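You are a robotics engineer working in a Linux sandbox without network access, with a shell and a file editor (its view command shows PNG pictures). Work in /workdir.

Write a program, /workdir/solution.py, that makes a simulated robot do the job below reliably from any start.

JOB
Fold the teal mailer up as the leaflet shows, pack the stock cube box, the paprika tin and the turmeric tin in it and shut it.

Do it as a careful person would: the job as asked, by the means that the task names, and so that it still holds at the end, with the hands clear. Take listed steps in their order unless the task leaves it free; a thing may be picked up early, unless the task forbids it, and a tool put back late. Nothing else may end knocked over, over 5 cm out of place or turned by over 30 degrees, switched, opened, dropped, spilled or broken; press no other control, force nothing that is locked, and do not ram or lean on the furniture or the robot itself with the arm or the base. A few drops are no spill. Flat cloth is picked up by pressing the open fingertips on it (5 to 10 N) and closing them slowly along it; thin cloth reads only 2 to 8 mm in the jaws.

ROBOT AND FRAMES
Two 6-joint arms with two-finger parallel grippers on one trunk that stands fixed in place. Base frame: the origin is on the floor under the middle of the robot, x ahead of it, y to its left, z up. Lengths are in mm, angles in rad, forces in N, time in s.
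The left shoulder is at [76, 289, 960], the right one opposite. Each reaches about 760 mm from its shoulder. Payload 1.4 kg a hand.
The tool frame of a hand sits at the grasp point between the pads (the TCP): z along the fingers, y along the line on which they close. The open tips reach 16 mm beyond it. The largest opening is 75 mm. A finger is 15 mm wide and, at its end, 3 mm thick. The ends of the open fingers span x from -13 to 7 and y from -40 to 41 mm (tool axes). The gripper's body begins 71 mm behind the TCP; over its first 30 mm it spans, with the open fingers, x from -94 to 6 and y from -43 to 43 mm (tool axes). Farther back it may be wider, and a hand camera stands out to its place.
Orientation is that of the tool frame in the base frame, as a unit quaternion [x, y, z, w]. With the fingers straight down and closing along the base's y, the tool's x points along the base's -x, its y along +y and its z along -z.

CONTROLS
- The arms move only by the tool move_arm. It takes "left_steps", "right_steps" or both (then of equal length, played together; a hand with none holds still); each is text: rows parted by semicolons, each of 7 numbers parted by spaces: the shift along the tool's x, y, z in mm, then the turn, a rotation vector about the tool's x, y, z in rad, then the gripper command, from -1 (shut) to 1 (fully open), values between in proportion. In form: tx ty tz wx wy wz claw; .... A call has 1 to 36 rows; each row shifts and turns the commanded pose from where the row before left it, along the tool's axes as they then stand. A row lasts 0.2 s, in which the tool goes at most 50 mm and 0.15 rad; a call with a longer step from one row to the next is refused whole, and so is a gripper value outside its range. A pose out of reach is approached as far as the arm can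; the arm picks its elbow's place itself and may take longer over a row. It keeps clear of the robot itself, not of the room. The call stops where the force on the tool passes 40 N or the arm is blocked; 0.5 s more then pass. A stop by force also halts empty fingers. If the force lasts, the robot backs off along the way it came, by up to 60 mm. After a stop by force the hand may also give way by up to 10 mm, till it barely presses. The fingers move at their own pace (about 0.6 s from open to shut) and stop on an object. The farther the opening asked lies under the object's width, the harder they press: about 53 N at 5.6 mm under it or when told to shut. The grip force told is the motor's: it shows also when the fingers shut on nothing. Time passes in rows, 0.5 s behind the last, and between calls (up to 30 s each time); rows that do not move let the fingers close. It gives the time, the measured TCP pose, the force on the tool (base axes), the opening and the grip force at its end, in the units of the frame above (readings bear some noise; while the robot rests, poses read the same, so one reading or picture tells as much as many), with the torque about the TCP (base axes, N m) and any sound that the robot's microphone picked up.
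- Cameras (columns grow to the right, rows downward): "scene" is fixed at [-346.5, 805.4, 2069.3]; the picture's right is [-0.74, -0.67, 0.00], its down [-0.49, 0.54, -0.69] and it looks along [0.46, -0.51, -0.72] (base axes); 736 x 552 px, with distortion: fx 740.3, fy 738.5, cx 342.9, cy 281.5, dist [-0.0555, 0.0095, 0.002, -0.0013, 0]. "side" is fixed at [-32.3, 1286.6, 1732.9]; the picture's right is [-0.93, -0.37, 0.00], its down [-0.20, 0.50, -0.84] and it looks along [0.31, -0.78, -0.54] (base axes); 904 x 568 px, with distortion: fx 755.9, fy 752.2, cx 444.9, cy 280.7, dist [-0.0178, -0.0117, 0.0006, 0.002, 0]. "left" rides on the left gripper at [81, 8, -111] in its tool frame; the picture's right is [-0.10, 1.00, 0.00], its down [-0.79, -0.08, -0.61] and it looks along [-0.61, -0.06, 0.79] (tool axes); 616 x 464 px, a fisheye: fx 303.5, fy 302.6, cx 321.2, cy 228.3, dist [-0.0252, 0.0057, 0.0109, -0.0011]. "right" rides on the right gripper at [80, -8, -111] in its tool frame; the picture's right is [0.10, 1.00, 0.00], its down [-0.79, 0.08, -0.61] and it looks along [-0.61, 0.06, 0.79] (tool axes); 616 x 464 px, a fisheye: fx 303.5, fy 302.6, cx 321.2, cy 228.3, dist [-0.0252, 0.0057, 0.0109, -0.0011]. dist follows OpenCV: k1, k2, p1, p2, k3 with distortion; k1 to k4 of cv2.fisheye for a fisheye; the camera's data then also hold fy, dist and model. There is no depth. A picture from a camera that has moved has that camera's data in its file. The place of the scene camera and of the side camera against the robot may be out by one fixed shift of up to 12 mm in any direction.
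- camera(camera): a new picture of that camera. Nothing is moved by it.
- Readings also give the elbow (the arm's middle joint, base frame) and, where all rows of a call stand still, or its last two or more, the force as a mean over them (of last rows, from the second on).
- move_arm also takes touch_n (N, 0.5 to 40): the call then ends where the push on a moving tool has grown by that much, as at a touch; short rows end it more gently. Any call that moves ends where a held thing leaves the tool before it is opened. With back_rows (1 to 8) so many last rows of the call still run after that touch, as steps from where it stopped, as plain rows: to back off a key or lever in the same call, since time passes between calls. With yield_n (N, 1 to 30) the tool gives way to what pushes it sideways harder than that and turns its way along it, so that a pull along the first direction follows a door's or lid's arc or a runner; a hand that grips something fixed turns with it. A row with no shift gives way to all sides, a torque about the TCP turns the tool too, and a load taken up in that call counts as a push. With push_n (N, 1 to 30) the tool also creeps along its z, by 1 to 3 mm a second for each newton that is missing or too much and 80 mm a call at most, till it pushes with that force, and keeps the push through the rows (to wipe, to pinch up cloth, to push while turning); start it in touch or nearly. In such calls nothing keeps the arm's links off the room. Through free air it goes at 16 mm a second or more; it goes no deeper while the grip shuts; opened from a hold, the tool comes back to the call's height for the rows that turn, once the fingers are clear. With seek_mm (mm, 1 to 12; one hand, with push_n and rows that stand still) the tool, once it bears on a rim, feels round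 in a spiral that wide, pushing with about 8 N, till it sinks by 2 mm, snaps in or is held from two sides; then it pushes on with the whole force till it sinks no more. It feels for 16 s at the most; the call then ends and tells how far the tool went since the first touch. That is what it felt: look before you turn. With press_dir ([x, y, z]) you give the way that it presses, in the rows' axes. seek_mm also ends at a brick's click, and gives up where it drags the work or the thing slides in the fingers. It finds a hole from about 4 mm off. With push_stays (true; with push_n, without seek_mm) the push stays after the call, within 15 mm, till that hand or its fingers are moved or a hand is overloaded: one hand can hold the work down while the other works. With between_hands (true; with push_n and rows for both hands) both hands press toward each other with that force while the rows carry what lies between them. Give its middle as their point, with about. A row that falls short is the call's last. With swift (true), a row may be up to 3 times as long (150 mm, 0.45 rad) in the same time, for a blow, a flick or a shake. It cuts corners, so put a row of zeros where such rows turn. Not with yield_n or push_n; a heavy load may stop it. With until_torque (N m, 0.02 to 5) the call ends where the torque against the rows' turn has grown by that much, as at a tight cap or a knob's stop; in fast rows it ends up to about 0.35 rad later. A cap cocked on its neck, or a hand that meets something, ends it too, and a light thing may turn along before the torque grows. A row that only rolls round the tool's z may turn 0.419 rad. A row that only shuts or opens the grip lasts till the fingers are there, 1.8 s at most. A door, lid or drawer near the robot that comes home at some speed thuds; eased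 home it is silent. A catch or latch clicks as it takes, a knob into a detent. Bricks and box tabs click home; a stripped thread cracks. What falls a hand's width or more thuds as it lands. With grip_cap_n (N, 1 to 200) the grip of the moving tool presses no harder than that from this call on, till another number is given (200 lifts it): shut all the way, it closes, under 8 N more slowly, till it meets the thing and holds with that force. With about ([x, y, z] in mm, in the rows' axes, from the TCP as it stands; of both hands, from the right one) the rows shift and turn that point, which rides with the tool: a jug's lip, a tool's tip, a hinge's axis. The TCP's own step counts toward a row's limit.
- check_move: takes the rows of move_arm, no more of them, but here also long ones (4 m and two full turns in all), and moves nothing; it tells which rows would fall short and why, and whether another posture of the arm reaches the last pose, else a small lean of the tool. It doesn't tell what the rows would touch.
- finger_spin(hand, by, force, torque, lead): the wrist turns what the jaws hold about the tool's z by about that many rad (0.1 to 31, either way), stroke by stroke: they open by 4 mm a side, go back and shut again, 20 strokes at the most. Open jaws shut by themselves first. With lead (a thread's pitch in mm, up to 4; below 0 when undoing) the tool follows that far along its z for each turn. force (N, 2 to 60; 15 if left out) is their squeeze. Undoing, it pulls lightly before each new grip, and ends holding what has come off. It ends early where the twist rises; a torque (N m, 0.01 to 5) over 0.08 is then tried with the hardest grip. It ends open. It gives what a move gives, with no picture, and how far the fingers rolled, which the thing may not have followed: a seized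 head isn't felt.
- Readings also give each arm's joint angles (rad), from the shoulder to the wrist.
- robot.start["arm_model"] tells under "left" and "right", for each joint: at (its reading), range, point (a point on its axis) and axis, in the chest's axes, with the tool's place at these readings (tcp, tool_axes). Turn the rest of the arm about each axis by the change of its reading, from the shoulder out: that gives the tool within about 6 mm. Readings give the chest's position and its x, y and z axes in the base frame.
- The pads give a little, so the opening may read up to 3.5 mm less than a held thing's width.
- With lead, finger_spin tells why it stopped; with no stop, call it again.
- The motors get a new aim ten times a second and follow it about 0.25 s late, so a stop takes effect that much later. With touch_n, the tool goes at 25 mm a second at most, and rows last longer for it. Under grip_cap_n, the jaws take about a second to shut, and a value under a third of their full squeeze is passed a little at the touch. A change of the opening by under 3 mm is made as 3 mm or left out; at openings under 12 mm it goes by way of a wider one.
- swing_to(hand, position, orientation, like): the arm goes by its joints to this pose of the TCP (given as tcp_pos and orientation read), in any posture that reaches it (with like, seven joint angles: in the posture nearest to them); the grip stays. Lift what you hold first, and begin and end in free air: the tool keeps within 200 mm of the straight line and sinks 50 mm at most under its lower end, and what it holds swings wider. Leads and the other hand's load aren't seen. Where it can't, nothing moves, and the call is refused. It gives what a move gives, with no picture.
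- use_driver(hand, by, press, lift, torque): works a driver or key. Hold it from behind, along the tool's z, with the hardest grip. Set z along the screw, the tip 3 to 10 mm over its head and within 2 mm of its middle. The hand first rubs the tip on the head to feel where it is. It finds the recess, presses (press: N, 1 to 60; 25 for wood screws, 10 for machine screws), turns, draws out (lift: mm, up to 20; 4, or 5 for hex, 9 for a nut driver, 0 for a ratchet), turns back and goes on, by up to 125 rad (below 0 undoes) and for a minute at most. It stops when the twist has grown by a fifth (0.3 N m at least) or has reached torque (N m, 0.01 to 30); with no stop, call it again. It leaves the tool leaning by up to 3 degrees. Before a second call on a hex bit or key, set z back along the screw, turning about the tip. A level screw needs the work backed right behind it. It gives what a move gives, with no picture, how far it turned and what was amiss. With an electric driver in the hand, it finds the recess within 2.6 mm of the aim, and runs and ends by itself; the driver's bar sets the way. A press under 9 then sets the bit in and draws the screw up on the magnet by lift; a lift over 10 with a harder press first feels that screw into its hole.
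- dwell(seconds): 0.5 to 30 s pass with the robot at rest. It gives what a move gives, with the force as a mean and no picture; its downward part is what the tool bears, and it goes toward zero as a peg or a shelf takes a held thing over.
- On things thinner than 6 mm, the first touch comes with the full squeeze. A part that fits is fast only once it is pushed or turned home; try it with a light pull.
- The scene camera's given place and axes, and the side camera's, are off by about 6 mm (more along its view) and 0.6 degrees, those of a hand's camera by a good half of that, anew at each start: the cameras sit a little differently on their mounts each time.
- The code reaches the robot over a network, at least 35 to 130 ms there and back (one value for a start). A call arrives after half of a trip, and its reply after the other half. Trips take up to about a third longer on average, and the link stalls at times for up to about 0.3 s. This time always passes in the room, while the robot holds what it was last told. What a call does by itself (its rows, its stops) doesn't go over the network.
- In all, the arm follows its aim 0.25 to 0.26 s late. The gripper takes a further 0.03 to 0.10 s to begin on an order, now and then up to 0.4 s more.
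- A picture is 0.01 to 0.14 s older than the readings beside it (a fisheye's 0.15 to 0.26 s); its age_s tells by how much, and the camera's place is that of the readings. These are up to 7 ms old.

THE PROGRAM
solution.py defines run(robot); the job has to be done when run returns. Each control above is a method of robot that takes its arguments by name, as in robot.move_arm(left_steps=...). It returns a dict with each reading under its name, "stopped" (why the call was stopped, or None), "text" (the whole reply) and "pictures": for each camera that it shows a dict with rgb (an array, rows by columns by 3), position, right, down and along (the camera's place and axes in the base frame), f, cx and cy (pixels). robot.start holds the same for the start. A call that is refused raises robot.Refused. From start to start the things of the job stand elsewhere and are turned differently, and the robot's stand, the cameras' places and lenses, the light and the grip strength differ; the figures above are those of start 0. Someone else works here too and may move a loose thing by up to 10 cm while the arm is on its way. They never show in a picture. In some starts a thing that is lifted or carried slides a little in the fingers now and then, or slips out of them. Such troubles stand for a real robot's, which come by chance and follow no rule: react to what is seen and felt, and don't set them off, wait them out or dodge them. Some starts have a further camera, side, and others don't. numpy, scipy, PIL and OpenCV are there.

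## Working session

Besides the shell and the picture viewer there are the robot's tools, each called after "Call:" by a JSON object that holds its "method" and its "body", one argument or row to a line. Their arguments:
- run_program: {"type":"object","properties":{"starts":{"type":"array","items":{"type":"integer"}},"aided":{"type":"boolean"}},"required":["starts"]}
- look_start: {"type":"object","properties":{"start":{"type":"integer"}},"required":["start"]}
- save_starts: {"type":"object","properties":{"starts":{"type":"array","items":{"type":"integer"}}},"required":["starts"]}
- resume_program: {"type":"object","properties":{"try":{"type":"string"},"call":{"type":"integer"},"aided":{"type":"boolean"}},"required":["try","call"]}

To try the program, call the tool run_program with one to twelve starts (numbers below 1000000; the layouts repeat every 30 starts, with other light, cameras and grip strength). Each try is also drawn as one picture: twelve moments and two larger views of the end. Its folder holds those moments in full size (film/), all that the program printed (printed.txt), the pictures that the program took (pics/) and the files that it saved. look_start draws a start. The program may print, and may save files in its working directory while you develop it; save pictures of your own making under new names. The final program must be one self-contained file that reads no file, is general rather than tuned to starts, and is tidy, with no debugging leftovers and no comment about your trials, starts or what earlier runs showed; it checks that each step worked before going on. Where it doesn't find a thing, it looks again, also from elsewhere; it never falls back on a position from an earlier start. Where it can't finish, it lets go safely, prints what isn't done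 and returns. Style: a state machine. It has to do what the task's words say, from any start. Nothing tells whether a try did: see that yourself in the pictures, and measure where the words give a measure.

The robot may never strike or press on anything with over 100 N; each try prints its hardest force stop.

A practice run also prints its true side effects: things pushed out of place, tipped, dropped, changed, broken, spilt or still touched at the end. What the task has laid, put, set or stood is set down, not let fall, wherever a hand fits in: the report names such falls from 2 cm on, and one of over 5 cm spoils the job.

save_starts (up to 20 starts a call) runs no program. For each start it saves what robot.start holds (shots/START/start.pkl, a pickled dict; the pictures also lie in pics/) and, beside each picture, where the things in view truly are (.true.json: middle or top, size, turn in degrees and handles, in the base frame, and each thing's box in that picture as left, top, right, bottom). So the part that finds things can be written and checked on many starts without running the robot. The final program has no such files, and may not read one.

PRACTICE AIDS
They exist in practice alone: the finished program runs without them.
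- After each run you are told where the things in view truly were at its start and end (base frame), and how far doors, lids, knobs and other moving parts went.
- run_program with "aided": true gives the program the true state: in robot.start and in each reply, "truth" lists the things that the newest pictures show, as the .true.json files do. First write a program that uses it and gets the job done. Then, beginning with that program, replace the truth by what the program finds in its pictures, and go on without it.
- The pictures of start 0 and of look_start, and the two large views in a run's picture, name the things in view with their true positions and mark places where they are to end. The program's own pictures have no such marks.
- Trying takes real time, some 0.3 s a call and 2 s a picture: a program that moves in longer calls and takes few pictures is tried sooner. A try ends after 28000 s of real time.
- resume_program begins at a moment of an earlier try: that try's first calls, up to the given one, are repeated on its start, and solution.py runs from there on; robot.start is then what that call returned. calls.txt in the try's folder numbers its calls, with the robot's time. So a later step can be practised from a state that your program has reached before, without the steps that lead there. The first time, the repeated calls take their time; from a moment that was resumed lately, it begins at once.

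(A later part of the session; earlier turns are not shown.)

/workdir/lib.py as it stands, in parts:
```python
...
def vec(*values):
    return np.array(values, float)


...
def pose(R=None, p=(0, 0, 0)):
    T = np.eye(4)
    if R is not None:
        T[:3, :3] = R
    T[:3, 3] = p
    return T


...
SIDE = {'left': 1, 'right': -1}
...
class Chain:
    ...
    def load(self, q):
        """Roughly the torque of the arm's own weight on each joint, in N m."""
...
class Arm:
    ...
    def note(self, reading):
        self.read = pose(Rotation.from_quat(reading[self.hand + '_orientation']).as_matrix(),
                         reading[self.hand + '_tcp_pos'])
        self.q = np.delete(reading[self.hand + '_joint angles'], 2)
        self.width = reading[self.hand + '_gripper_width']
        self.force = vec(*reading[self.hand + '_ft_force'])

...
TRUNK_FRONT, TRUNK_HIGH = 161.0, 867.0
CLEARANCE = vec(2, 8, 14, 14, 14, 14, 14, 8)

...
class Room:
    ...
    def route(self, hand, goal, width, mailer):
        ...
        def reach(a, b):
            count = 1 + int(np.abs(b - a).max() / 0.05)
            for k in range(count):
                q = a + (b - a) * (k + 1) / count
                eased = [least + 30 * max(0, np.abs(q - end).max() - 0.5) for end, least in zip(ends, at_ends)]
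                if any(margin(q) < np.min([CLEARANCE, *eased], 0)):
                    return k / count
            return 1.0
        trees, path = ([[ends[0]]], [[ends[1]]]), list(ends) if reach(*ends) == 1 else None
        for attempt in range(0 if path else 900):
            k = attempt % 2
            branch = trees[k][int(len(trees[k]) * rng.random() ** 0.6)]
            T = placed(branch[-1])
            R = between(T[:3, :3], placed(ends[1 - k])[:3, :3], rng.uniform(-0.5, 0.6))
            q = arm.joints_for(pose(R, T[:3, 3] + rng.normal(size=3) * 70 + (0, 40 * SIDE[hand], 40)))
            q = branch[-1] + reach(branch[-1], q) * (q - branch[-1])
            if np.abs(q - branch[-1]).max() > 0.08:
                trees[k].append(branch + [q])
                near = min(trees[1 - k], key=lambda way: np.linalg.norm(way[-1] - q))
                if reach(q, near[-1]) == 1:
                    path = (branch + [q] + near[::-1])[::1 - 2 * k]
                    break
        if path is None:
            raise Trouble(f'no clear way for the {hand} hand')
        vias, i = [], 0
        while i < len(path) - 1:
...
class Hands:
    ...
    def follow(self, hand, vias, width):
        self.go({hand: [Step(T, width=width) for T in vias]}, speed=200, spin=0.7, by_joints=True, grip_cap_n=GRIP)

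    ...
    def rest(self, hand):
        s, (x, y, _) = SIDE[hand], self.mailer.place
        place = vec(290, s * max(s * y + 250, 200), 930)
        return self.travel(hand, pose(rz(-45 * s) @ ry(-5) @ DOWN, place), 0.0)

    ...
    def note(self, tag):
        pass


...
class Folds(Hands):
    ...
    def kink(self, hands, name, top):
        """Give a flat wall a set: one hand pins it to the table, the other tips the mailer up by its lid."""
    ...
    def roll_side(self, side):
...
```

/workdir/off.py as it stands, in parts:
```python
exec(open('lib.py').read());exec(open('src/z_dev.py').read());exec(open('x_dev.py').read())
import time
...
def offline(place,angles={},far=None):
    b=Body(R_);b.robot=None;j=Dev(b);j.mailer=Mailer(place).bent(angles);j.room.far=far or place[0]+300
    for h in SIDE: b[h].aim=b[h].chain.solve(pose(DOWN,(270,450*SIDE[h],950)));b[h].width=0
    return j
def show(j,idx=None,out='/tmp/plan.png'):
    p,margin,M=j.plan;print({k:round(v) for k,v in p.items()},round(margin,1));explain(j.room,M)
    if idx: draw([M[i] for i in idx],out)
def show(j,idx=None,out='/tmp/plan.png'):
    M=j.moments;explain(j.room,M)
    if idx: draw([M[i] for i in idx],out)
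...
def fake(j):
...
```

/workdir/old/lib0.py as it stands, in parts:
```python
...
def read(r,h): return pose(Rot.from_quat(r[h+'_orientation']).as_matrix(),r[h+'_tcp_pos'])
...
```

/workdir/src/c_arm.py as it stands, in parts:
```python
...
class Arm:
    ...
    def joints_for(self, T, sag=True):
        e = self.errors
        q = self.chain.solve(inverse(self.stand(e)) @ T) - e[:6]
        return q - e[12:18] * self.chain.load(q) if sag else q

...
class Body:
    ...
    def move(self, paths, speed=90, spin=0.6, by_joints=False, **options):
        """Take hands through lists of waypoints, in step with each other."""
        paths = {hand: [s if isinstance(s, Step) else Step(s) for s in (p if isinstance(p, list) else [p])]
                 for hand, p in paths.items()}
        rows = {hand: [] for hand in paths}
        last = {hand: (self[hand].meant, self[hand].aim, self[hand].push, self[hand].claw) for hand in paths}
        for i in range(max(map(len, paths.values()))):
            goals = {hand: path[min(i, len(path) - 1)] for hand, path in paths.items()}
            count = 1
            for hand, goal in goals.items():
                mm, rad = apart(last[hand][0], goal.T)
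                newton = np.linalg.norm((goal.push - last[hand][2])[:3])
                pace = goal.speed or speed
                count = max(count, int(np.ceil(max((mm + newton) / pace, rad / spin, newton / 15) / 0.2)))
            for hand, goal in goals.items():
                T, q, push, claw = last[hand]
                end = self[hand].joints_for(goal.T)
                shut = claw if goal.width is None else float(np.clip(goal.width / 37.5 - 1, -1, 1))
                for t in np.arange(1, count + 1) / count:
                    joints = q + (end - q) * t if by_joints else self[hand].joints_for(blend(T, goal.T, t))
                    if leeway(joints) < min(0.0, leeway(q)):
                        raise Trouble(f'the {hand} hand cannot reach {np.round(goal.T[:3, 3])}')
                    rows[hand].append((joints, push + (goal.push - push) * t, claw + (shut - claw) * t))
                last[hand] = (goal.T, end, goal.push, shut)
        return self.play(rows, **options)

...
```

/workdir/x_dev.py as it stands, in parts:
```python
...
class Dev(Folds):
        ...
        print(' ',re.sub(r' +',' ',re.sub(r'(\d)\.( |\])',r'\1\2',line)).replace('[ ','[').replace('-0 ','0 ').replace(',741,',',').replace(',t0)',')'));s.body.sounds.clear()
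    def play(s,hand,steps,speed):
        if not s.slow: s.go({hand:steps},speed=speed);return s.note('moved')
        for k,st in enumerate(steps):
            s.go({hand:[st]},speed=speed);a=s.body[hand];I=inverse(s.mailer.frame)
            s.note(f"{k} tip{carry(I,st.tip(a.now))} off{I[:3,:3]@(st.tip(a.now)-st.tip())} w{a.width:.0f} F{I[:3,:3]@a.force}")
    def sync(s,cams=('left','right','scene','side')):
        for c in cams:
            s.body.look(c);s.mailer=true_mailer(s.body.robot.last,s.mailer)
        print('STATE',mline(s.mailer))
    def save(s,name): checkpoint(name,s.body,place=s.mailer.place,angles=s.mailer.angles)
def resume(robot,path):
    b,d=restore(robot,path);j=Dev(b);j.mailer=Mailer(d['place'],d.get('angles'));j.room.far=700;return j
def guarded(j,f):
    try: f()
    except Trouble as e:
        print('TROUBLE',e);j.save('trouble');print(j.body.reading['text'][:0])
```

```bash
cd /workdir && cat src/b_cam.py src/d_flat.py src/z_dev.py x_cal.py; cat pr.sh mk.sh; ls runs/070_start11 runs/070_start11/film; head -50 runs/070_start11/calls.txt | cut -c1-150 | tail -5; sed -n 326,345p runs/070_start11/calls.txt | cut -c1-200
```

```text
# ---------------------------------------------------------------- cameras

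MOUNTS = {'left': nudge(vec(80.4, 7.8, -111.1, -0.497, -0.547, 1.601)),
          'right': nudge(vec(80.3, -8.0, -111.0, -0.534, -0.484, 1.415))}


class View:
    """A picture with its lens and the pose of its camera."""

    def __init__(self, picture):
        self.rgb = np.asarray(picture['rgb'])
        self.focal = vec(picture['f'], picture.get('fy', picture['f']))
        self.centre = vec(picture['cx'], picture['cy'])
        self.dist = np.r_[picture.get('dist', []), np.zeros(5)][:5]
        self.fisheye = picture.get('model') == 'fisheye'
        u, _, vt = np.linalg.svd(np.array([picture[k] for k in ('right', 'down', 'along')], float).T)
        self.pose = pose(u @ vt, picture['position'])
        self.size = self.rgb.shape[1::-1]
        colour = self.rgb.astype(np.float32)
        red, green, blue = colour.transpose(2, 0, 1)
        self.light = colour.mean(2)
        self.teal = (np.minimum(green, 1.15 * blue) - red) / (self.light + 10)

    def lens(self, X):
        """Pixels of points given in the camera's own axes."""
        d = self.dist
        if self.fisheye:
            r = np.hypot(X[..., 0], X[..., 1]) + 1e-9
            angle = np.minimum(np.arctan2(r, X[..., 2]), 1.9)
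            s = angle * angle
            flat = X[..., :2] * (angle * (1 + s * (d[0] + s * (d[1] + s * (d[2] + s * d[3])))) / r)[..., None]
        else:
            depth = np.maximum(X[..., 2], 1.0)
            a, b = X[..., 0] / depth, X[..., 1] / depth
            s = np.minimum(a * a + b * b, 2.0)
            k = 1 + s * (d[0] + s * (d[1] + s * d[4]))
            flat = np.stack([a * k + 2 * d[2] * a * b + d[3] * (s + 2 * a * a),
                             b * k + 2 * d[3] * a * b + d[2] * (s + 2 * b * b)], -1)
        return flat * self.focal + self.centre

    def project(self, points, camera=None):
        camera = self.pose if camera is None else camera
        return self.lens((np.asarray(points, float) - camera[:3, 3]) @ camera[:3, :3])

    def rays(self, pixels):
        """Directions of pixels, in the camera's own axes."""
        pixels = np.asarray(pixels, float).reshape(-1, 2)
        flat = (pixels - self.centre) / self.focal
        guess = flat.copy()
        for _ in range(8):
            r = np.linalg.norm(guess, axis=1, keepdims=True) + 1e-9
            if self.fisheye:
                X = np.c_[guess / r * np.sin(r), np.cos(r)]
            else:
                X = np.c_[guess, np.ones(len(guess))] / np.sqrt(1 + r * r)
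            guess += flat - (self.lens(X) - self.centre) / self.focal
        return X

    def on_plane(self, pixels, height):
        rays = self.rays(pixels) @ self.pose[:3, :3].T
        return self.pose[:3, 3] + rays * ((height - self.pose[2, 3]) / rays[:, 2:])


def sample(image, pixels, outside=0.0):
    return map_coordinates(image, [pixels[..., 1], pixels[..., 0]], order=1, cval=outside)


def across(view, points, along, camera):
    """Pixels of points on edges, and the edges' unit normals in the picture."""
    pixels = view.project(points, camera)
    tangent = view.project(points + along, camera) - pixels
    normal = np.c_[-tangent[:, 1], tangent[:, 0]]
    return pixels, normal / (np.linalg.norm(normal, axis=1, keepdims=True) + 1e-9)


def find_steps(image, pixels, normals, reach):
    """Along each normal the strongest rise of the image: offset, height, and the values either side."""
    offsets = np.arange(-reach - 1.5, reach + 1.6, 0.25)
    line = sample(image, pixels[:, None] + offsets[None, :, None] * normals[:, None])
    rise = line[:, 12:] - line[:, :-12]
    best = rise.argmax(1)
    rows = np.arange(len(best))
    window = line[rows[:, None], best[:, None] + np.arange(13)]
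    height = rise[rows, best] * (best > 0) * (best < rise.shape[1] - 1)
    share = np.clip((window - window[:, :1]) / np.maximum(height, 1e-6)[:, None], 0, 1)
    where = offsets[best] + 0.25 * (12.5 - share.sum(1))
    return where, height, window[:, 0], window[:, -1]


FINGER_EDGES = (((-6.2, 37.5, 14.6), (-32.1, 37.5, -21.4), 14, -1),
                ((3.9, 37.5, 14.6), (-3.8, 37.5, 14.6), 5, -1),
                ((5.6, 41.3, 13.0), (5.6, 44.4, -4.4), 14, 1),
                ((5.6, 38.2, 14.6), (5.6, 39.5, 14.6), 3, 0))


def find_mount(view, nominal):
    """How a hand camera sits on its tool, from the outline of the open fingertips."""
    points, along, outward = [], [], []
    for side in (-1, 1):
        for a, b, count, facing in FINGER_EDGES:
            a, b = vec(*a) * (1, side, 1), vec(*b) * (1, side, 1)
            points += list(a + np.linspace(0.05, 0.95, count)[:, None] * (b - a))
            along += [unit(b - a)] * count
            outward += [facing * side] * count
    points, along, outward = np.array(points), np.array(along), np.array(outward)
    x, green = np.zeros(6), view.rgb[..., 1].astype(np.float32)
    for reach in (14, 7, 3, 2):
        pixels, normals = across(view, points, along, nominal @ nudge(x))
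        normals *= np.where(outward != 0, np.sign(normals[:, 0] * outward), -np.sign(normals[:, 1]))[:, None]
        where, height, dark, _ = find_steps(np.log(green + 30), pixels, normals, reach)
        if reach < 4:
            where = find_steps(green, pixels, normals, reach)[0]
        good = (height > 0.25) & (dark < np.log(140))
        seen = pixels + where[:, None] * normals

        def misfit(x):
            off = ((view.project(points, nominal @ nudge(x)) - seen) * normals).sum(1)
            return np.r_[off * good / 0.4, x[:3] / 3, x[3:] / 0.005]
        x = least_squares(misfit, x, loss='soft_l1').x
    return x if good.mean() > 0.6 else None


HALF_OUTLINE = [(-117, 10), (-117, 95), (-114.5, 95), (-112, 127), (-99, 150), (-66, 150), (-64, 148), (-64, 97),
                (-60, 97), (-60, 157), (-56, 157), (-53, 219), (53, 219), (56, 157), (60, 157), (60, 97), (64, 97),
                (64, 148), (66, 150), (99, 150), (112, 127), (114.5, 95), (117, 95), (117, 88), (121, 88),
                (125, 101), (135, 114), (150, 126), (167, 136), (207, 136), (224, 88), (232, 88), (232, 83), (265, 83), (277, 77), (283, 63)]
OUTLINE = np.array(HALF_OUTLINE + [(u, -v) for u, v in HALF_OUTLINE[::-1]], float)
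CARD = 2.5
TABLE = 740.0


def outline_points():
    points, along = [], []
    for a, b in zip(OUTLINE[:-1], OUTLINE[1:]):
        length = np.linalg.norm(b - a)
        slit = max(abs(abs(a[0]) - 62), abs(abs(b[0]) - 62)) < 3
        if length > 22 and not slit:
            t = np.arange(3, length - 2, 4)[:, None] / length
            points += list(a + t * (b - a))
            along += [(b - a) / length] * len(t)
    count = len(points)
    return np.c_[points, np.full(count, CARD)], np.c_[along, np.zeros(count)]


def camera_over_blank(view, camera, reaches=(30, 18, 9, 4, 2, 2)):
    """Refine a camera's pose in the flat blank's frame. Gives the pose, its weight and the count of edge points."""
    points, along = outline_points()
    x = np.zeros(6)
    for reach in reaches:
        guess = camera @ nudge(x)
        pixels, normals = across(view, points, along, guess)
        inward = view.project(points - np.cross((0, 0, 1), along), guess) - pixels
        normals *= np.sign((inward * normals).sum(1))[:, None]
        where, height, _, _ = find_steps(view.teal, pixels, normals, reach)
        seen = pixels + where[:, None] * normals
        good = (height > 0.12) & (sample(view.light, seen - 3 * normals) > 0.9 * sample(view.light, seen + 3 * normals))
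        if good.sum() < 30:
            return camera, None, 0

        def misfit(x):
            off = ((view.project(points[good], camera @ nudge(x)) - seen[good]) * normals[good]).sum(1)
            return np.r_[off, x[:3] / 30, x[3:] / 0.2]
        fit = least_squares(misfit, x, loss='cauchy', f_scale=max(0.6, reach / 5))
        x = fit.x
    spread = np.linalg.inv(fit.jac.T @ fit.jac) * 0.5 ** 2 + np.diag([0.3 ** 2] * 3 + [0.002 ** 2] * 3)
    return camera @ nudge(x), np.linalg.cholesky(np.linalg.inv(spread)).T, int((abs(fit.fun[:-6]) < 0.8).sum())


def frame_of(place):
    return pose(rz(place[2]), (place[0], place[1], TABLE))


def calibrate(body, shots, place):
    """Fit both arms' errors and the blank's place to pictures of the flat blank."""
    size = len(ERROR_SIZE)
    loads = [body[view.name].chain.load(view.q) for view, _, _ in shots]

    def misfit(x):
        blank, out = frame_of(place + x[:3]), [x[3:], x[:3] / 100]
        for (view, camera, weight), load in zip(shots, loads):
            arm = body[view.name]
            errors = (x[3:3 + size] if view.name == 'left' else x[3 + size:]) * ERROR_SIZE
            D = inverse(blank @ camera) @ arm.true_pose(view.q, view.strain, errors, load) @ arm.mount
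            out.append(weight @ np.r_[D[:3, 3], cv2.Rodrigues(D[:3, :3])[0].ravel()])
        return np.concatenate(out)
    fit = least_squares(misfit, np.zeros(3 + 2 * size), loss='soft_l1', f_scale=2.0, max_nfev=25)
    body['left'].errors = fit.x[3:3 + size] * ERROR_SIZE
    body['right'].errors = fit.x[3 + size:] * ERROR_SIZE
    return place + fit.x[:3], np.sqrt(np.mean(fit.fun[3 + 2 * size:] ** 2))


# ---- development aids
import pickle, os, sys
np.set_printoptions(precision=1, suppress=True, linewidth=200)
SHORT={'front wall':'F','back wall':'B','left front ear':'eLF','right front ear':'eRF','left back ear':'eLB','right back ear':'eRB','left outer wall':'oL','right outer wall':'oR','left wall top':'tL','right wall top':'tR','left inner wall':'iL','right inner wall':'iR','lid':'lid','left lid wing':'wL','right lid wing':'wR','tuck flap':'flap'}
def truth(r):
    return {t['name'].replace('teal mailer ',''):t for t in r.get('truth') or []}
LAST={}
def tline(r):
    T=truth(r);m=T.get('teal mailer');s=''
    if m: s=f"M({m['centre'][0]:.0f},{m['centre'][1]:.0f},{m['centre'][2]:.0f},{m['yaw']+90:.0f},t{m['tilt']})"
    return s+' '+' '.join(f"{k}={T[n]['now']:.1f}" for n,k in SHORT.items() if n in T and abs(T[n]['now'])>=1.5)
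class Counted:
    def __init__(s,robot,n=0): s._r=robot;s.n=n;s.start=robot.start;s.Refused=robot.Refused;s.last=robot.start
    def __getattr__(s,k):
        f=getattr(s._r,k)
        def g(**a):
            s.n+=1;s.last=f(**a)
            if 'out of reach' in s.last['text']: print('SHORT',[l for l in s.last['text'].split(chr(10)) if 'out of reach' in l])
            LAST.update({n:t['now'] for n,t in truth(s.last).items() if 'now' in t});return s.last
        return g
def checkpoint(name,body,**more):
    r=body.robot;body.robot=None;rd=body.reading;body.reading=None
    pickle.dump(dict(n=r.n,arms={h:{k:v for k,v in a.__dict__.items() if k!='chain'} for h,a in body.arms.items()},**more),open(f'ck_{name}.pkl','wb'));body.robot=r;body.reading=rd
    print(f'CHECKPOINT {name} call {r.n}')
def restore(robot,path):
    d=pickle.load(open('/workdir/runs/'+path,'rb'));robot=Counted(robot,d['n'])
    if 'left_tcp_pos' not in robot.start: robot.start=robot.dwell(seconds=0.5)
    body=Body(robot)
    for h in SIDE: body[h].__dict__.update(d['arms'][h])
    for h in SIDE: body[h].push=np.r_[body[h].push,0][:4]
    return body,d
TN={'front':'front wall','back':'back wall','lid':'lid','flap':'tuck flap'}
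for h_ in SIDE: TN.update({f'{h_} front ear':f'{h_} front ear',f'{h_} back ear':f'{h_} back ear',f'{h_} outer':f'{h_} outer wall',f'{h_} top':f'{h_} wall top',f'{h_} inner':f'{h_} inner wall',f'{h_} wing':f'{h_} lid wing'})
def true_mailer(r,m):
    T=truth(r);A=dict(m.angles)
    for n,t in TN.items():
        if t in T: A[n]=T[t]['now']
        elif t in LAST: A[n]=LAST[t]
    if 'teal mailer' not in T: return Mailer(m.place,A)
    c=T['teal mailer'];pl=vec(*c['centre'][:2],(c['yaw']+180)%180-90);z=Mailer((0,0,0),A);P=[(0,0)];Q=[c['centre'][:2]]
    for n,t in TN.items():
        if t in T and n not in('lid','flap') and 'wing' not in n and all(TN[q] in T for q in TN if q in (PANELS[n][0],)):
            o=PANELS[n][1][:3,3].copy()
            if 'ear' in n: o[0]=np.sign(o[0])*89
            P.append(carry(z.fold(n),o)[:2]);Q.append(T[t]['pivot'][:2])
    P,Q=np.array(P),np.array(Q)
    x=least_squares(lambda x:np.r_[(P@rz(x[2])[:2,:2].T+x[:2]-Q).ravel(),x[2]-pl[2]],pl,loss='soft_l1').x
    return Mailer(x,A)
def mline(m): return f'({m.place[0]:.1f},{m.place[1]:.1f},{m.place[2]:.1f}) '+' '.join(f"{SHORT[TN[n]]}={a:.0f}" for n,a in m.angles.items() if abs(a)>.5)
def draw(moments,out,body=None):
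    from PIL import Image,ImageDraw
    views=[np.array([[0,-1,0],[-1,0,0],[0,0,1.]]),np.array([[0,-1,0],[0,0,-1],[-1,0,0.]]),np.array([[-1,0,0],[0,0,-1],[0,1,0.]])]
    S=.62;W,H=400,290;im=Image.new('RGB',(W*3,H*len(moments)),'white');d=ImageDraw.Draw(im)
    for i,(m,steps) in enumerate(moments):
        for j,V in enumerate(views):
            c=m.frame[:3,3]+(0,0,130 if j else 0);f=lambda P:((np.asarray(P)-c)@V.T)*S+(W*j+W/2,H*i+H/2+(30 if j else 0),0);polys=[]
            for n,(_,_,o) in PANELS.items(): polys.append((f(carry(m.fold(n),np.c_[o,o[:,0]*0+1.5])),(90,200,190)))
            for h,s in steps.items():
                col=(255,150,150) if h=='left' else (150,150,255);F=FINGER+(0,s.width/2,0)
                for X in(F,F*(1,-1,1),np.vstack([PALM,PALM*(1,-1,1)]),np.vstack([CAMERA,CAMERA*(1,-1,1)])):
                    P=f(carry(s.T,X));polys.append((P[ConvexHull(P[:,:2],qhull_options='QJ').vertices],col))
                ch=Chain(SIDE[h]);B=f(balls(ch,ch.solve(s.T),s.width))
                for p,r in zip(B[-11:],RADII[-11:]*S): d.ellipse([p[0]-r,p[1]-r,p[0]+r,p[1]+r],outline=col)
            for P,col in sorted(polys,key=lambda t:t[0][:,2].mean()): d.polygon([tuple(p[:2]) for p in P],fill=col,outline='black')
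    im.save(out)
def explain(room,moments):
    N='joint trunk easel table card goods'.split()
    for i,(m,steps) in enumerate(moments):
        g=room.margins([(m,steps)]);names=[f'{h[0]}:{n}' for h in SIDE if h in steps for n in N]+['arms']
        s=' '.join(f'{n}={v:.0f}' for n,v in zip(names,g) if v<8)
        if s: print('  ',i,s)
PARK={h:pose(DOWN,[270,400*SIDE[h],950]) for h in SIDE}
def quick_cal(robot):
    robot=Counted(robot);b=Body(robot);m=truth(robot.start)['teal mailer'];place=vec(*m['centre'][:2],m['yaw']+90);rng=np.random.default_rng(1)
    b.move({'right':PARK['right']},speed=240,by_joints=True);shots=[];M=frame_of(place)
    for h in SIDE:
        n=0;ms=[];s=SIDE[h];C=[]
        while len(C)<8:
            R=rz(rng.uniform(-70,70)-s*10+(20 if s<0 else 0))@ry(rng.uniform(-40,15))@rx(rng.uniform(-25,25))@DOWN
            T=pose(R,M[:3,3]+[rng.uniform(-60,90),rng.uniform(-120,120),rng.uniform(70,130)])
            if leeway(b[h].joints_for(T))>.12: C.append(T)
        while C:
            T=C.pop(np.argmin([np.abs(b[h].joints_for(T)-b[h].q).max() for T in C]))
            b.move({h:[T,T]},speed=200,spin=.7,by_joints=True);v=b.look(h)
            cam,w,n=camera_over_blank(v,inverse(M)@v.pose);x=find_mount(v,MOUNTS[h])
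            if x is not None: ms.append(x)
            if n>60: shots.append((v,cam,w))
        b[h].mount=MOUNTS[h]@nudge(np.median(ms,0))
        b.move({h:PARK[h]},speed=240,by_joints=True)
    p,rms=calibrate(b,shots,place);print('place',place,p,'rms',rms,len(shots))
    for h in SIDE: print(h,b[h].errors/ERROR_SIZE)
    return b,p
#!/bin/bash
d=$(ls -d runs/${1:-*}* | tail -1); cut -c1-${W:-175} $d/printed.txt
#!/bin/bash
# mk.sh exp.py : experiment program = library + aids + experiment
cat src/[a-y]_*.py src/z_dev.py "$@" > solution.py
runs/070_start11:
calls.txt
ck_kink.pkl
ck_right.pkl
ck_trouble.pkl
film
film.png
pics
printed.txt
solution.py

runs/070_start11/film:
00_594s.png
01_625s.png
02_625s.png
03_647s.png
04_647s.png
05_681s.png
06_681s.png
07_685s.png
08_685s.png
09_721s.png
10_721s.png
11_728s.png
46 61.2 s move_arm
47 63.4 s move_arm
48 67.9 s dwell
49 69.5 s move_arm
50 71.7 s move_arm
326 593.8 s camera
327 609.4 s move_arm
328 610.8 s move_arm
329 613.3 s move_arm
330 614.8 s move_arm
331 616.2 s move_arm
332 617.1 s move_arm
333 618.3 s move_arm
334 619.5 s move_arm
335 620.6 s move_arm
336 621.8 s move_arm
337 622.7 s move_arm
338 623.9 s move_arm
339 625.1 s move_arm
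340 626.1 s move_arm
341 627.6 s move_arm
342 628.5 s move_arm
343 630.0 s move_arm
344 631.3 s move_arm
345 632.5 s move_arm
```

```bash
cd /workdir && cat mont.py; python3 -c "
from PIL import Image
ims=[Image.open('runs/070_start11/film/'+f) for f in ['00_594s.png','01_625s.png','02_625s.png','03_647s.png']]
print([i.size for i in ims])
W,H=ims[0].size
o=Image.new('RGB',(W*2,H*2))
for k,i in enumerate(ims): o.paste(i.resize((W,H)),(k%2*W,k//2*H))
o.save('/tmp/a.png')"
```

```text
import sys
from PIL import Image
# usage: mont.py out cols scale files...
out,cols,sc=sys.argv[1],int(sys.argv[2]),float(sys.argv[3])
ims=[Image.open(f).convert('RGB') for f in sys.argv[4:]]
ims=[i.resize((int(i.width*sc),int(i.height*sc)),Image.LANCZOS) for i in ims]
w=max(i.width for i in ims);h=max(i.height for i in ims)
W=Image.new('RGB',(w*min(cols,len(ims)),h*((len(ims)+cols-1)//cols)))
for k,i in enumerate(ims): W.paste(i,(k%cols*w,k//cols*h))
W.save(out)
[(640, 400), (640, 400), (640, 400), (640, 400)]
```

View /tmp/a.png

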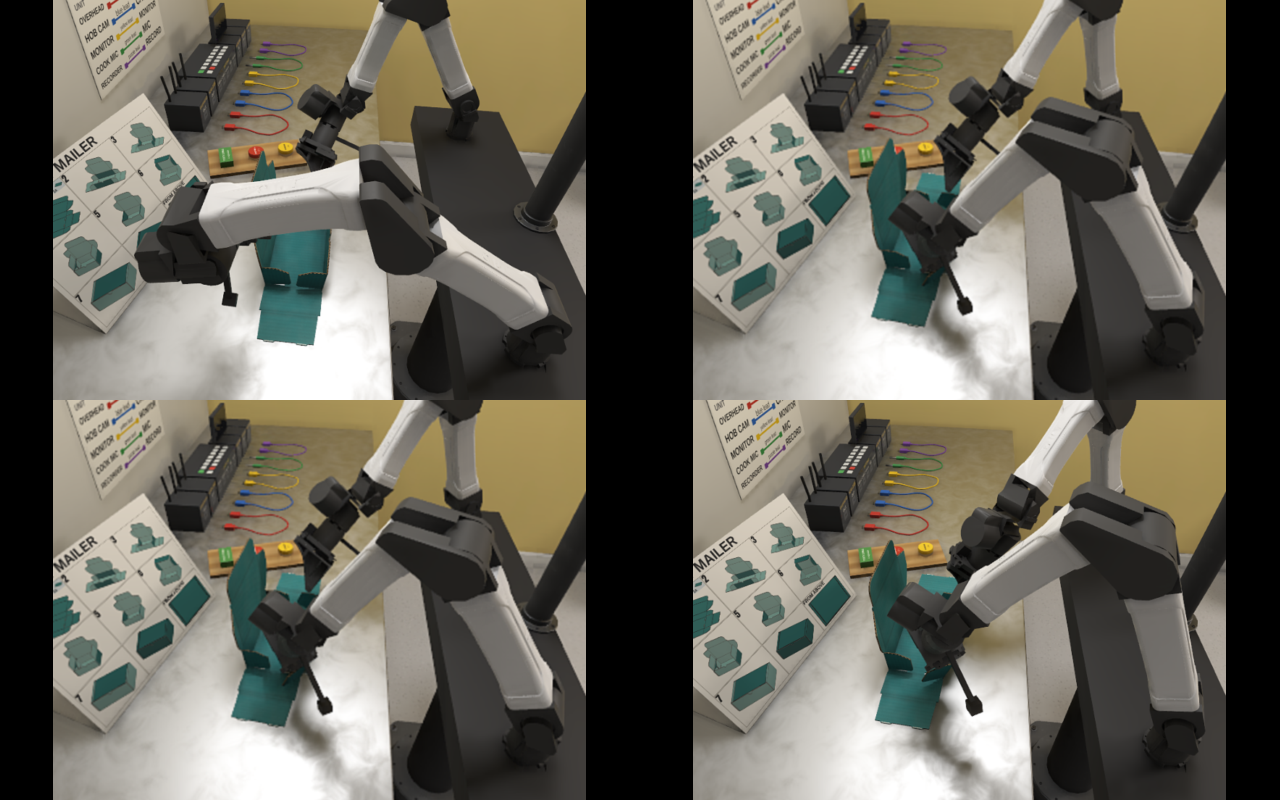

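```bash
cd /workdir && python3 - <<'E'
import re
s=open('x_dev.py').read()
s=s.replace("    def play(s,hand,steps,speed):","""    def follow(s,hand,vias,width):
        Folds.follow(s,hand,vias,width)
        if s.slow: s.note(f'travel {hand} {[np.round(T[:3,3]) for T in vias]}'.replace('array',''))
    def play(s,hand,steps,speed):""")
open('x_dev.py','w').write(s)
E
cat > e.py <<'E'
def run(robot):
    j=resume(robot,'067_start11/ck_kink.pkl');j.slow=True
    def f():
        j.roll_side('right');j.sync();j.save('right')
    guarded(j,f)
E
./mk.sh x_dev.py e.py; cat src/[a-y]_*.py > lib.py
```

```text
(no output)
```

Call:
{"method": "resume_program", "body": {
  "try": "067_start11",
  "call": 326,
  "aided": true
}}

```text
start 11: the program ran to its end; ended at 612 s after 3 calls; force stops 1, the hardest at 40 N; side effects: kit box left front ear is still touched; picture: runs/071_start11/film.png
truly, at the start (base frame, mm): teal mailer middle [364.0, 84.0, 741.0], turned -96.0 degrees; stock cube box middle [683.0, -249.0, 762.0], turned -71.0 degrees; teal mailer inside top [368.0, 84.0, 743.0], turned -96.0 degrees; paprika tin middle [603.0, -277.0, 762.0], turned -71.0 degrees; turmeric tin middle [523.0, -305.0, 762.0], turned -71.0 degrees; teal mailer front wall middle [277.0, 93.0, 741.0], turned to 0.0 degrees (shut 90.0, open 0.0); teal mailer right front ear middle [265.0, -27.0, 741.0], turned to -0.0 degrees (shut 90.0, open 0.0); teal mailer right outer wall middle [351.0, -43.0, 741.0], turned to -0.0 degrees (shut 90.0, open 0.0); teal mailer right wall top middle [347.0, -75.0, 741.0], turned to 0.0 degrees (shut 90.0, open 0.0); teal mailer right inner wall middle [344.0, -107.0, 741.0], turned to 0.0 degrees (shut 90.0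, open 0.0); teal mailer left front ear middle [290.0, 214.0, 741.0], turned to -0.0 degrees (shut 90.0, open 0.0); teal mailer back wall middle [452.0, 75.0, 741.0], turned to -0.0 degrees (shut 90.0, open 0.0); teal mailer right back ear middle [437.0, -45.0, 741.0], turned to 0.0 degrees (shut 90.0, open 0.0); teal mailer left outer wall middle [377.0, 211.0, 741.0], turned to -0.0 degrees (shut 90.0, open 0.0); teal mailer left wall top middle [381.0, 243.0, 741.0], turned to 0.0 degrees (shut 90.0, open 0.0); teal mailer left back ear middle [463.0, 195.0, 741.0], turned to 0.0 degrees (shut 90.0, open 0.0)
truly, at the end (base frame, mm): teal mailer middle [482.0, 21.0, 741.0], turned -91.0 degrees; stock cube box middle [683.0, -249.0, 762.0], turned -71.0 degrees; teal mailer inside top [486.0, 20.0, 743.0], turned -91.0 degrees; paprika tin middle [603.0, -277.0, 762.0], turned -71.0 degrees; turmeric tin middle [523.0, -305.0, 762.0], turned -71.0 degrees; teal mailer left front ear middle [442.0, 131.0, 772.0], turned to 55.1 degrees (shut 90.0, open 0.0); teal mailer left outer wall middle [484.0, 148.0, 742.0], turned to 0.7 degrees (shut 90.0, open 0.0); teal mailer left back ear middle [520.0, 115.0, 772.0], turned to 89.0 degrees (shut 90.0, open 0.0); teal mailer right inner wall middle [478.0, -170.0, 758.0], turned to -0.1 degrees (shut 90.0, open 0.0); teal mailer front wall middle [418.0, 22.0, 770.0], turned to 80.3 degrees (shut 90.0, open 0.0); teal mailer left wall top middle [485.0, 180.0, 742.0], turned to -0.1 degrees (shut 90.0, open 0.0); teal mailer right wall top middle [478.0, -138.0, 752.0], turned to 0.2 degrees (shut 90.0, open 0.0); teal mailer back wall middle [544.0, 19.0, 770.0], turned to 83.1 degrees (shut 90.0, open 0.0); teal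 mailer left inner wall middle [486.0, 212.0, 743.0], turned to -0.1 degrees (shut 90.0, open 0.0); teal mailer right outer wall middle [479.0, -107.0, 747.0], turned to 10.0 degrees (shut 90.0, open 0.0); teal mailer left lid wing middle [550.0, 126.0, 858.0], turned to 19.5 degrees (shut 90.0, open 0.0)
truly, parts that move: teal mailer front wall turns from 90 (shut) to 0 (open) degrees: 0 at the start, 0 to 91.1 on the way, 80.3 at the end; teal mailer right front ear turns from 90 (shut) to 0 (open) degrees: -0 at the start, -0 to 79.1 on the way, 79 at the end; teal mailer right outer wall turns from 90 (shut) to 0 (open) degrees: -0 at the start, -0 to 10.5 on the way, 10 at the end; teal mailer right wall top turns from 90 (shut) to 0 (open) degrees: 0 at the start, 0 to 0.3 on the way, 0.2 at the end; teal mailer right inner wall turns from 90 (shut) to 0 (open) degrees: 0 at the start, -0.1 to 0 on the way, -0.1 at the end; teal mailer left front ear turns from 90 (shut) to 0 (open) degrees: -0 at the start, -0 to 92.7 on the way, 55.1 at the end; teal mailer back wall turns from 90 (shut) to 0 (open) degrees: -0 at the start, -0 to 83.1 on the way, 83.1 at the end; teal mailer right back ear turns from 90 (shut) to 0 (open) degrees: 0 at the start, 0 to 82.6 on the way, 82.6 at the end
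  plan right 4.1 lean=44 low tilt=-21 tilt=-36 u=-5 hold u=-2 apart=46 hold heading=-50 hold back=-14 hold left=34 M(444,50,0) F=82 eRF=79 eLB=89 eRB=83 oR=10 wL=20 
  travel left [([380., 170., 906]), ([427., 132., 808])] M(472,28,-3) F=91 eLF=93 oR=8 
  travel right [([450., -149., 798]), ([434., -212., 799])] eLF=92 
TROUBLE a hand met something: stopped in row 9 (left hand): the force on the tool passed its limit at 40 N (the readings are from after the stop); the commanded pose is now the measured one
CHECKPOINT trouble call 329
```

```bash
cd /workdir && python3 - <<'E'
s=open('src/f_room.py').read()
s=s.replace("CLEARANCE = vec(2, 8, 14, 14, 14, 14, 14, 8)","CLEARANCE = vec(2, 8, 14, 16, 18, 18, 14, 8)\nEXCUSED, REGAINED = vec(0.5, 0.5, 0.5, 0.1, 0.05, 0.05, 0.5, 0.5), vec(30, 30, 30, 40, 50, 50, 30, 30)")
s=s.replace("eased = [least + 30 * max(0, np.abs(q - end).max() - 0.5) for end, least in zip(ends, at_ends)]","eased = [least + REGAINED * np.maximum(0, np.abs(q - end).max() - EXCUSED) for end, least in zip(ends, at_ends)]")
s=s.replace("""            q = arm.joints_for(pose(R, T[:3, 3] + rng.normal(size=3) * 70 + (0, 40 * SIDE[hand], 40)))
""","""            q = arm.joints_for(pose(R, T[:3, 3] + rng.normal(size=3) * 70 + (0, 40 * SIDE[hand], 40)))
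            if len(branch) == 1 and attempt % 6 < 4:
                q = arm.joints_for(pose(T[:3, :3], T[:3, 3] + rng.normal(size=3) * 15 + rng.random(2) @ [-90 * T[:3, 2], (0, 0, 90)]))
""")
open('src/f_room.py','w').write(s)
s=open('src/c_arm.py').read()
s=s.replace("""                    joints = q + (end - q) * t if by_joints""","""                    joints = q + (end - q) * t * t * (3 - 2 * t) if by_joints""")
s=s.replace("""                count = max(count, int(np.ceil(max((mm + newton) / pace, rad / spin, newton / 15) / 0.2)))""","""                count = max(count, int(np.ceil(max((mm + newton) / pace, rad / spin, newton / 15) / 0.2)) + 3 * by_joints)""")
open('src/c_arm.py','w').write(s)
s=open('src/g_hands.py').read()
s=s.replace("speed=200, spin=0.7, by_joints=True","speed=170, spin=0.6, by_joints=True")
open('src/g_hands.py','w').write(s)
E
./mk.sh x_dev.py e.py; cat src/[a-y]_*.py > lib.py
cat > /tmp/t.py <<'E'
exec(open('off.py').read())
d=pickle.load(open('runs/067_start11/ck_kink.pkl','rb'))
j=offline(d['place'],d['angles'],700)
for h in SIDE: j.body[h].__dict__.update(d['arms'][h])
t=time.time();fake(j);o=j.follow
def fo(h,v,w): print(h,[np.round(T[:3,3]) for T in v],round(time.time()-t,1));o(h,v,w)
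j.follow=fo
j.roll_side('right');show(j,[0,3,8,12,16,21])
E
python3 /tmp/t.py
```

```text
   plan right 4.1 lean=44 low tilt=-21 tilt=-36 u=-5 hold u=-2 apart=46 hold heading=-50 hold back=-14 hold left=34
left [array([492., 312., 976.]), array([398., 217., 918.]), array([427., 132., 808.])] 11.4
right [array([ 393., -131.,  925.]), array([ 434., -212.,  799.])] 11.4
   1 l:card=5
   2 l:card=5
   3 l:card=5
   4 l:card=5
   5 l:card=5
   6 l:card=5
   7 l:card=5
   8 l:card=5
   9 l:card=5
   10 l:card=5
   11 l:card=5
   12 l:card=5
   13 l:card=5
   14 l:card=5
   15 l:card=5
   16 l:card=5
   17 l:card=5
   18 l:card=5
   19 l:card=5
   20 l:card=5
   21 l:card=5
   22 l:card=5
   23 l:card=5 r:card=5 arms=4
   24 l:card=5
   25 l:card=5
   26 l:card=5
```

Call:
{"method": "resume_program", "body": {
  "try": "067_start11",
  "call": 326,
  "aided": true
}}

```text
start 11: the program ran to its end; ended at 650 s after 32 calls; force stops 0; side effects: none; picture: runs/072_start11/film.png
truly, at the start (base frame, mm): teal mailer middle [364.0, 84.0, 741.0], turned -96.0 degrees; stock cube box middle [683.0, -249.0, 762.0], turned -71.0 degrees; teal mailer inside top [368.0, 84.0, 743.0], turned -96.0 degrees; paprika tin middle [603.0, -277.0, 762.0], turned -71.0 degrees; turmeric tin middle [523.0, -305.0, 762.0], turned -71.0 degrees; teal mailer front wall middle [277.0, 93.0, 741.0], turned to 0.0 degrees (shut 90.0, open 0.0); teal mailer right front ear middle [265.0, -27.0, 741.0], turned to -0.0 degrees (shut 90.0, open 0.0); teal mailer right outer wall middle [351.0, -43.0, 741.0], turned to -0.0 degrees (shut 90.0, open 0.0); teal mailer right wall top middle [347.0, -75.0, 741.0], turned to 0.0 degrees (shut 90.0, open 0.0); teal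 mailer right inner wall middle [344.0, -107.0, 741.0], turned to 0.0 degrees (shut 90.0, open 0.0); teal mailer left front ear middle [290.0, 214.0, 741.0], turned to -0.0 degrees (shut 90.0, open 0.0); teal mailer back wall middle [452.0, 75.0, 741.0], turned to -0.0 degrees (shut 90.0, open 0.0); teal mailer right back ear middle [437.0, -45.0, 741.0], turned to 0.0 degrees (shut 90.0, open 0.0); teal mailer left outer wall middle [377.0, 211.0, 741.0], turned to -0.0 degrees (shut 90.0, open 0.0); teal mailer left wall top middle [381.0, 243.0, 741.0], turned to 0.0 degrees (shut 90.0, open 0.0); teal mailer left back ear middle [463.0, 195.0, 741.0], turned to 0.0 degrees (shut 90.0, open 0.0)
truly, at the end (base frame, mm): teal mailer middle [446.0, 50.0, 741.0], turned -90.0 degrees; stock cube box middle [683.0, -249.0, 762.0], turned -71.0 degrees; paprika tin middle [603.0, -277.0, 762.0], turned -71.0 degrees; turmeric tin middle [523.0, -305.0, 762.0], turned -71.0 degrees; teal mailer left front ear middle [412.0, 147.0, 770.0], turned to 85.5 degrees (shut 90.0, open 0.0); teal mailer left back ear middle [480.0, 145.0, 770.0], turned to 89.2 degrees (shut 90.0, open 0.0); teal mailer right wall top middle [445.0, -46.0, 800.0], turned to 80.2 degrees (shut 90.0, open 0.0); teal mailer right front ear middle [411.0, -45.0, 770.0], turned to 89.5 degrees (shut 90.0, open 0.0); teal mailer right inner wall middle [445.0, -42.0, 772.0], turned to 99.0 degrees (shut 90.0, open 0.0); teal mailer left outer wall middle [446.0, 177.0, 742.0], turned to 0.3 degrees (shut 90.0, open 0.0); teal mailer right outer wall middle [445.0, -49.0, 771.0], turned to 89.6 degrees (shut 90.0, open 0.0); teal mailer left lid wing middle [505.0, 156.0, 858.0], turned to 19.6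 degrees (shut 90.0, open 0.0); teal mailer front wall middle [385.0, 50.0, 770.0], turned to 87.6 degrees (shut 90.0, open 0.0); teal mailer left wall top middle [447.0, 209.0, 742.0], turned to -0.2 degrees (shut 90.0, open 0.0); teal mailer back wall middle [506.0, 49.0, 771.0], turned to 87.4 degrees (shut 90.0, open 0.0); teal mailer right lid wing middle [511.0, -59.0, 858.0], turned to 0.1 degrees (shut 90.0, open 0.0)
truly, parts that move: teal mailer front wall turns from 90 (shut) to 0 (open) degrees: 0 at the start, 0 to 87.6 on the way, 87.6 at the end; teal mailer right front ear turns from 90 (shut) to 0 (open) degrees: -0 at the start, -0 to 95.4 on the way, 89.5 at the end; teal mailer right outer wall turns from 90 (shut) to 0 (open) degrees: -0 at the start, -0 to 91 on the way, 89.6 at the end; teal mailer right wall top turns from 90 (shut) to 0 (open) degrees: 0 at the start, 0 to 87.1 on the way, 80.2 at the end; teal mailer right inner wall turns from 90 (shut) to 0 (open) degrees: 0 at the start, -0.1 to 109.2 on the way, 99 at the end; teal mailer left front ear turns from 90 (shut) to 0 (open) degrees: -0 at the start, -0 to 85.5 on the way, 85.5 at the end; teal mailer back wall turns from 90 (shut) to 0 (open) degrees: -0 at the start, -0 to 87.4 on the way, 87.4 at the end; teal mailer right back ear turns from 90 (shut) to 0 (open) degrees: 0 at the start, 0 to 96.2 on the way, 89.5 at the end
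  plan right 4.1 lean=44 low tilt=-21 tilt=-36 u=-5 hold u=-2 apart=46 hold heading=-50 hold back=-14 hold left=34 M(444,50,0) F=82 eRF=79 eLB=89 eRB=83 oR=10 wL=20 
  travel left [([492., 312., 976]), ([398., 217., 918]), ([427., 132., 808])] eLF=86 
  travel right [([393., -131., 925]), ([434., -212., 799])] B=83 
  1.0 lag[2 -1 -3] P[0 0 1] H16 s0 
  2.0 lag[1 -2 -2] P[0 1 1] H14 s1 M(445,50,0) oR=22 tR=4 iR=4 
  3.0 lag[-1 -2 -3] P[0 1 1] H15 s1 oR=34 tR=8 iR=7 
  4.0 lag[-1 0 0] P[0 1 1] H16 s1 oR=46 
  5.0 lag[-1 0 -1] P[0 2 0] H14 s0 F=80 eRF=82 eRB=84 oR=60 
  6.0 lag[2 -1 0] P[0 2 -0] H16 s1 eRF=86 eRB=87 oR=74 
  7.0 lag[4 -2 1] P[0 2 -1] H15 s0 eRF=89 eRB=89 oR=88 tR=7 iR=6 
  8.0 lag[2 1 3] P[1 2 -2] H15 s0 w33/33 eRF=90 eRB=90 oR=90 tR=8 iR=7 
  9.0 lag[0 0 2] P[1 2 -2] H15 s0 w54/54 eRF=92 eRB=94 oR=91 tR=44 iR=14 
  10.0 lag[0 -3 1] P[1 3 -2] H15 s0 w54/52 F=81 eRF=95 eRB=96 tR=63 iR=12 
  11.0 lag[0 -7 -3] P[1 3 -3] H15 s0 w46/48 eRB=91 oR=90 tR=72 iR=18 
  12.0 lag[-3 -3 -2] P[0 -1 -3] H16 s0 w43/43 F=82 B=84 eRB=90 tR=79 iR=34 
  13.0 lag[-4 -3 -1] P[0 -1 -3] H16 s0 w38/37 F=83 eRF=94 tR=81 iR=50 
  14.0 lag[-3 -1 1] P[-1 -1 -3] H13 s1 w30/30 F=84 eRF=90 eRB=89 oR=89 tR=87 iR=63 
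  15.0 lag[-4 -1 -1] P[-1 -1 -2] H16 s1 w20/19 F=85 B=85 eRB=90 oR=90 tR=86 iR=77 
  16.0 lag[-3 -5 -4] P[-1 -1 -2] H16 s0 w16/10 tR=76 iR=92 
  16.9 lag[-4 -4 -4] P[-1 -1 -3] H14 s0 w15/1 tR=74 iR=96 
  17.7 lag[-4 -3 -4] P[-2 -1 -7] H15 s0 F=84 tR=71 iR=109 
  18.6 lag[-5 -2 -6] P[-2 -1 -8] H16 s0 F=85 tR=79 iR=102 
  18.8 lag[-4 -1 -5] P[-2 -1 -9] H13 s1 tR=80 iR=101 heard: click, click
  held iR=100 
STATE (445.7,49.6,-0.5) F=88 B=87 flap=1 eLF=86 eRF=90 eLB=89 eRB=90 oR=90 tR=80 iR=99 wL=20
CHECKPOINT right call 358
```

```bash
cd /workdir && cat > e.py <<'E'
def run(robot):
    j=resume(robot,'072_start11/ck_right.pkl');j.slow=True
    def f():
        j.kink(['left'],'left outer',27);j.sync();j.save('kink')
        j.roll_side('left');j.rest('left');j.rest('right');j.sync();j.save('left')
    guarded(j,f)
E
./mk.sh x_dev.py e.py
```

```text
(no output)
```

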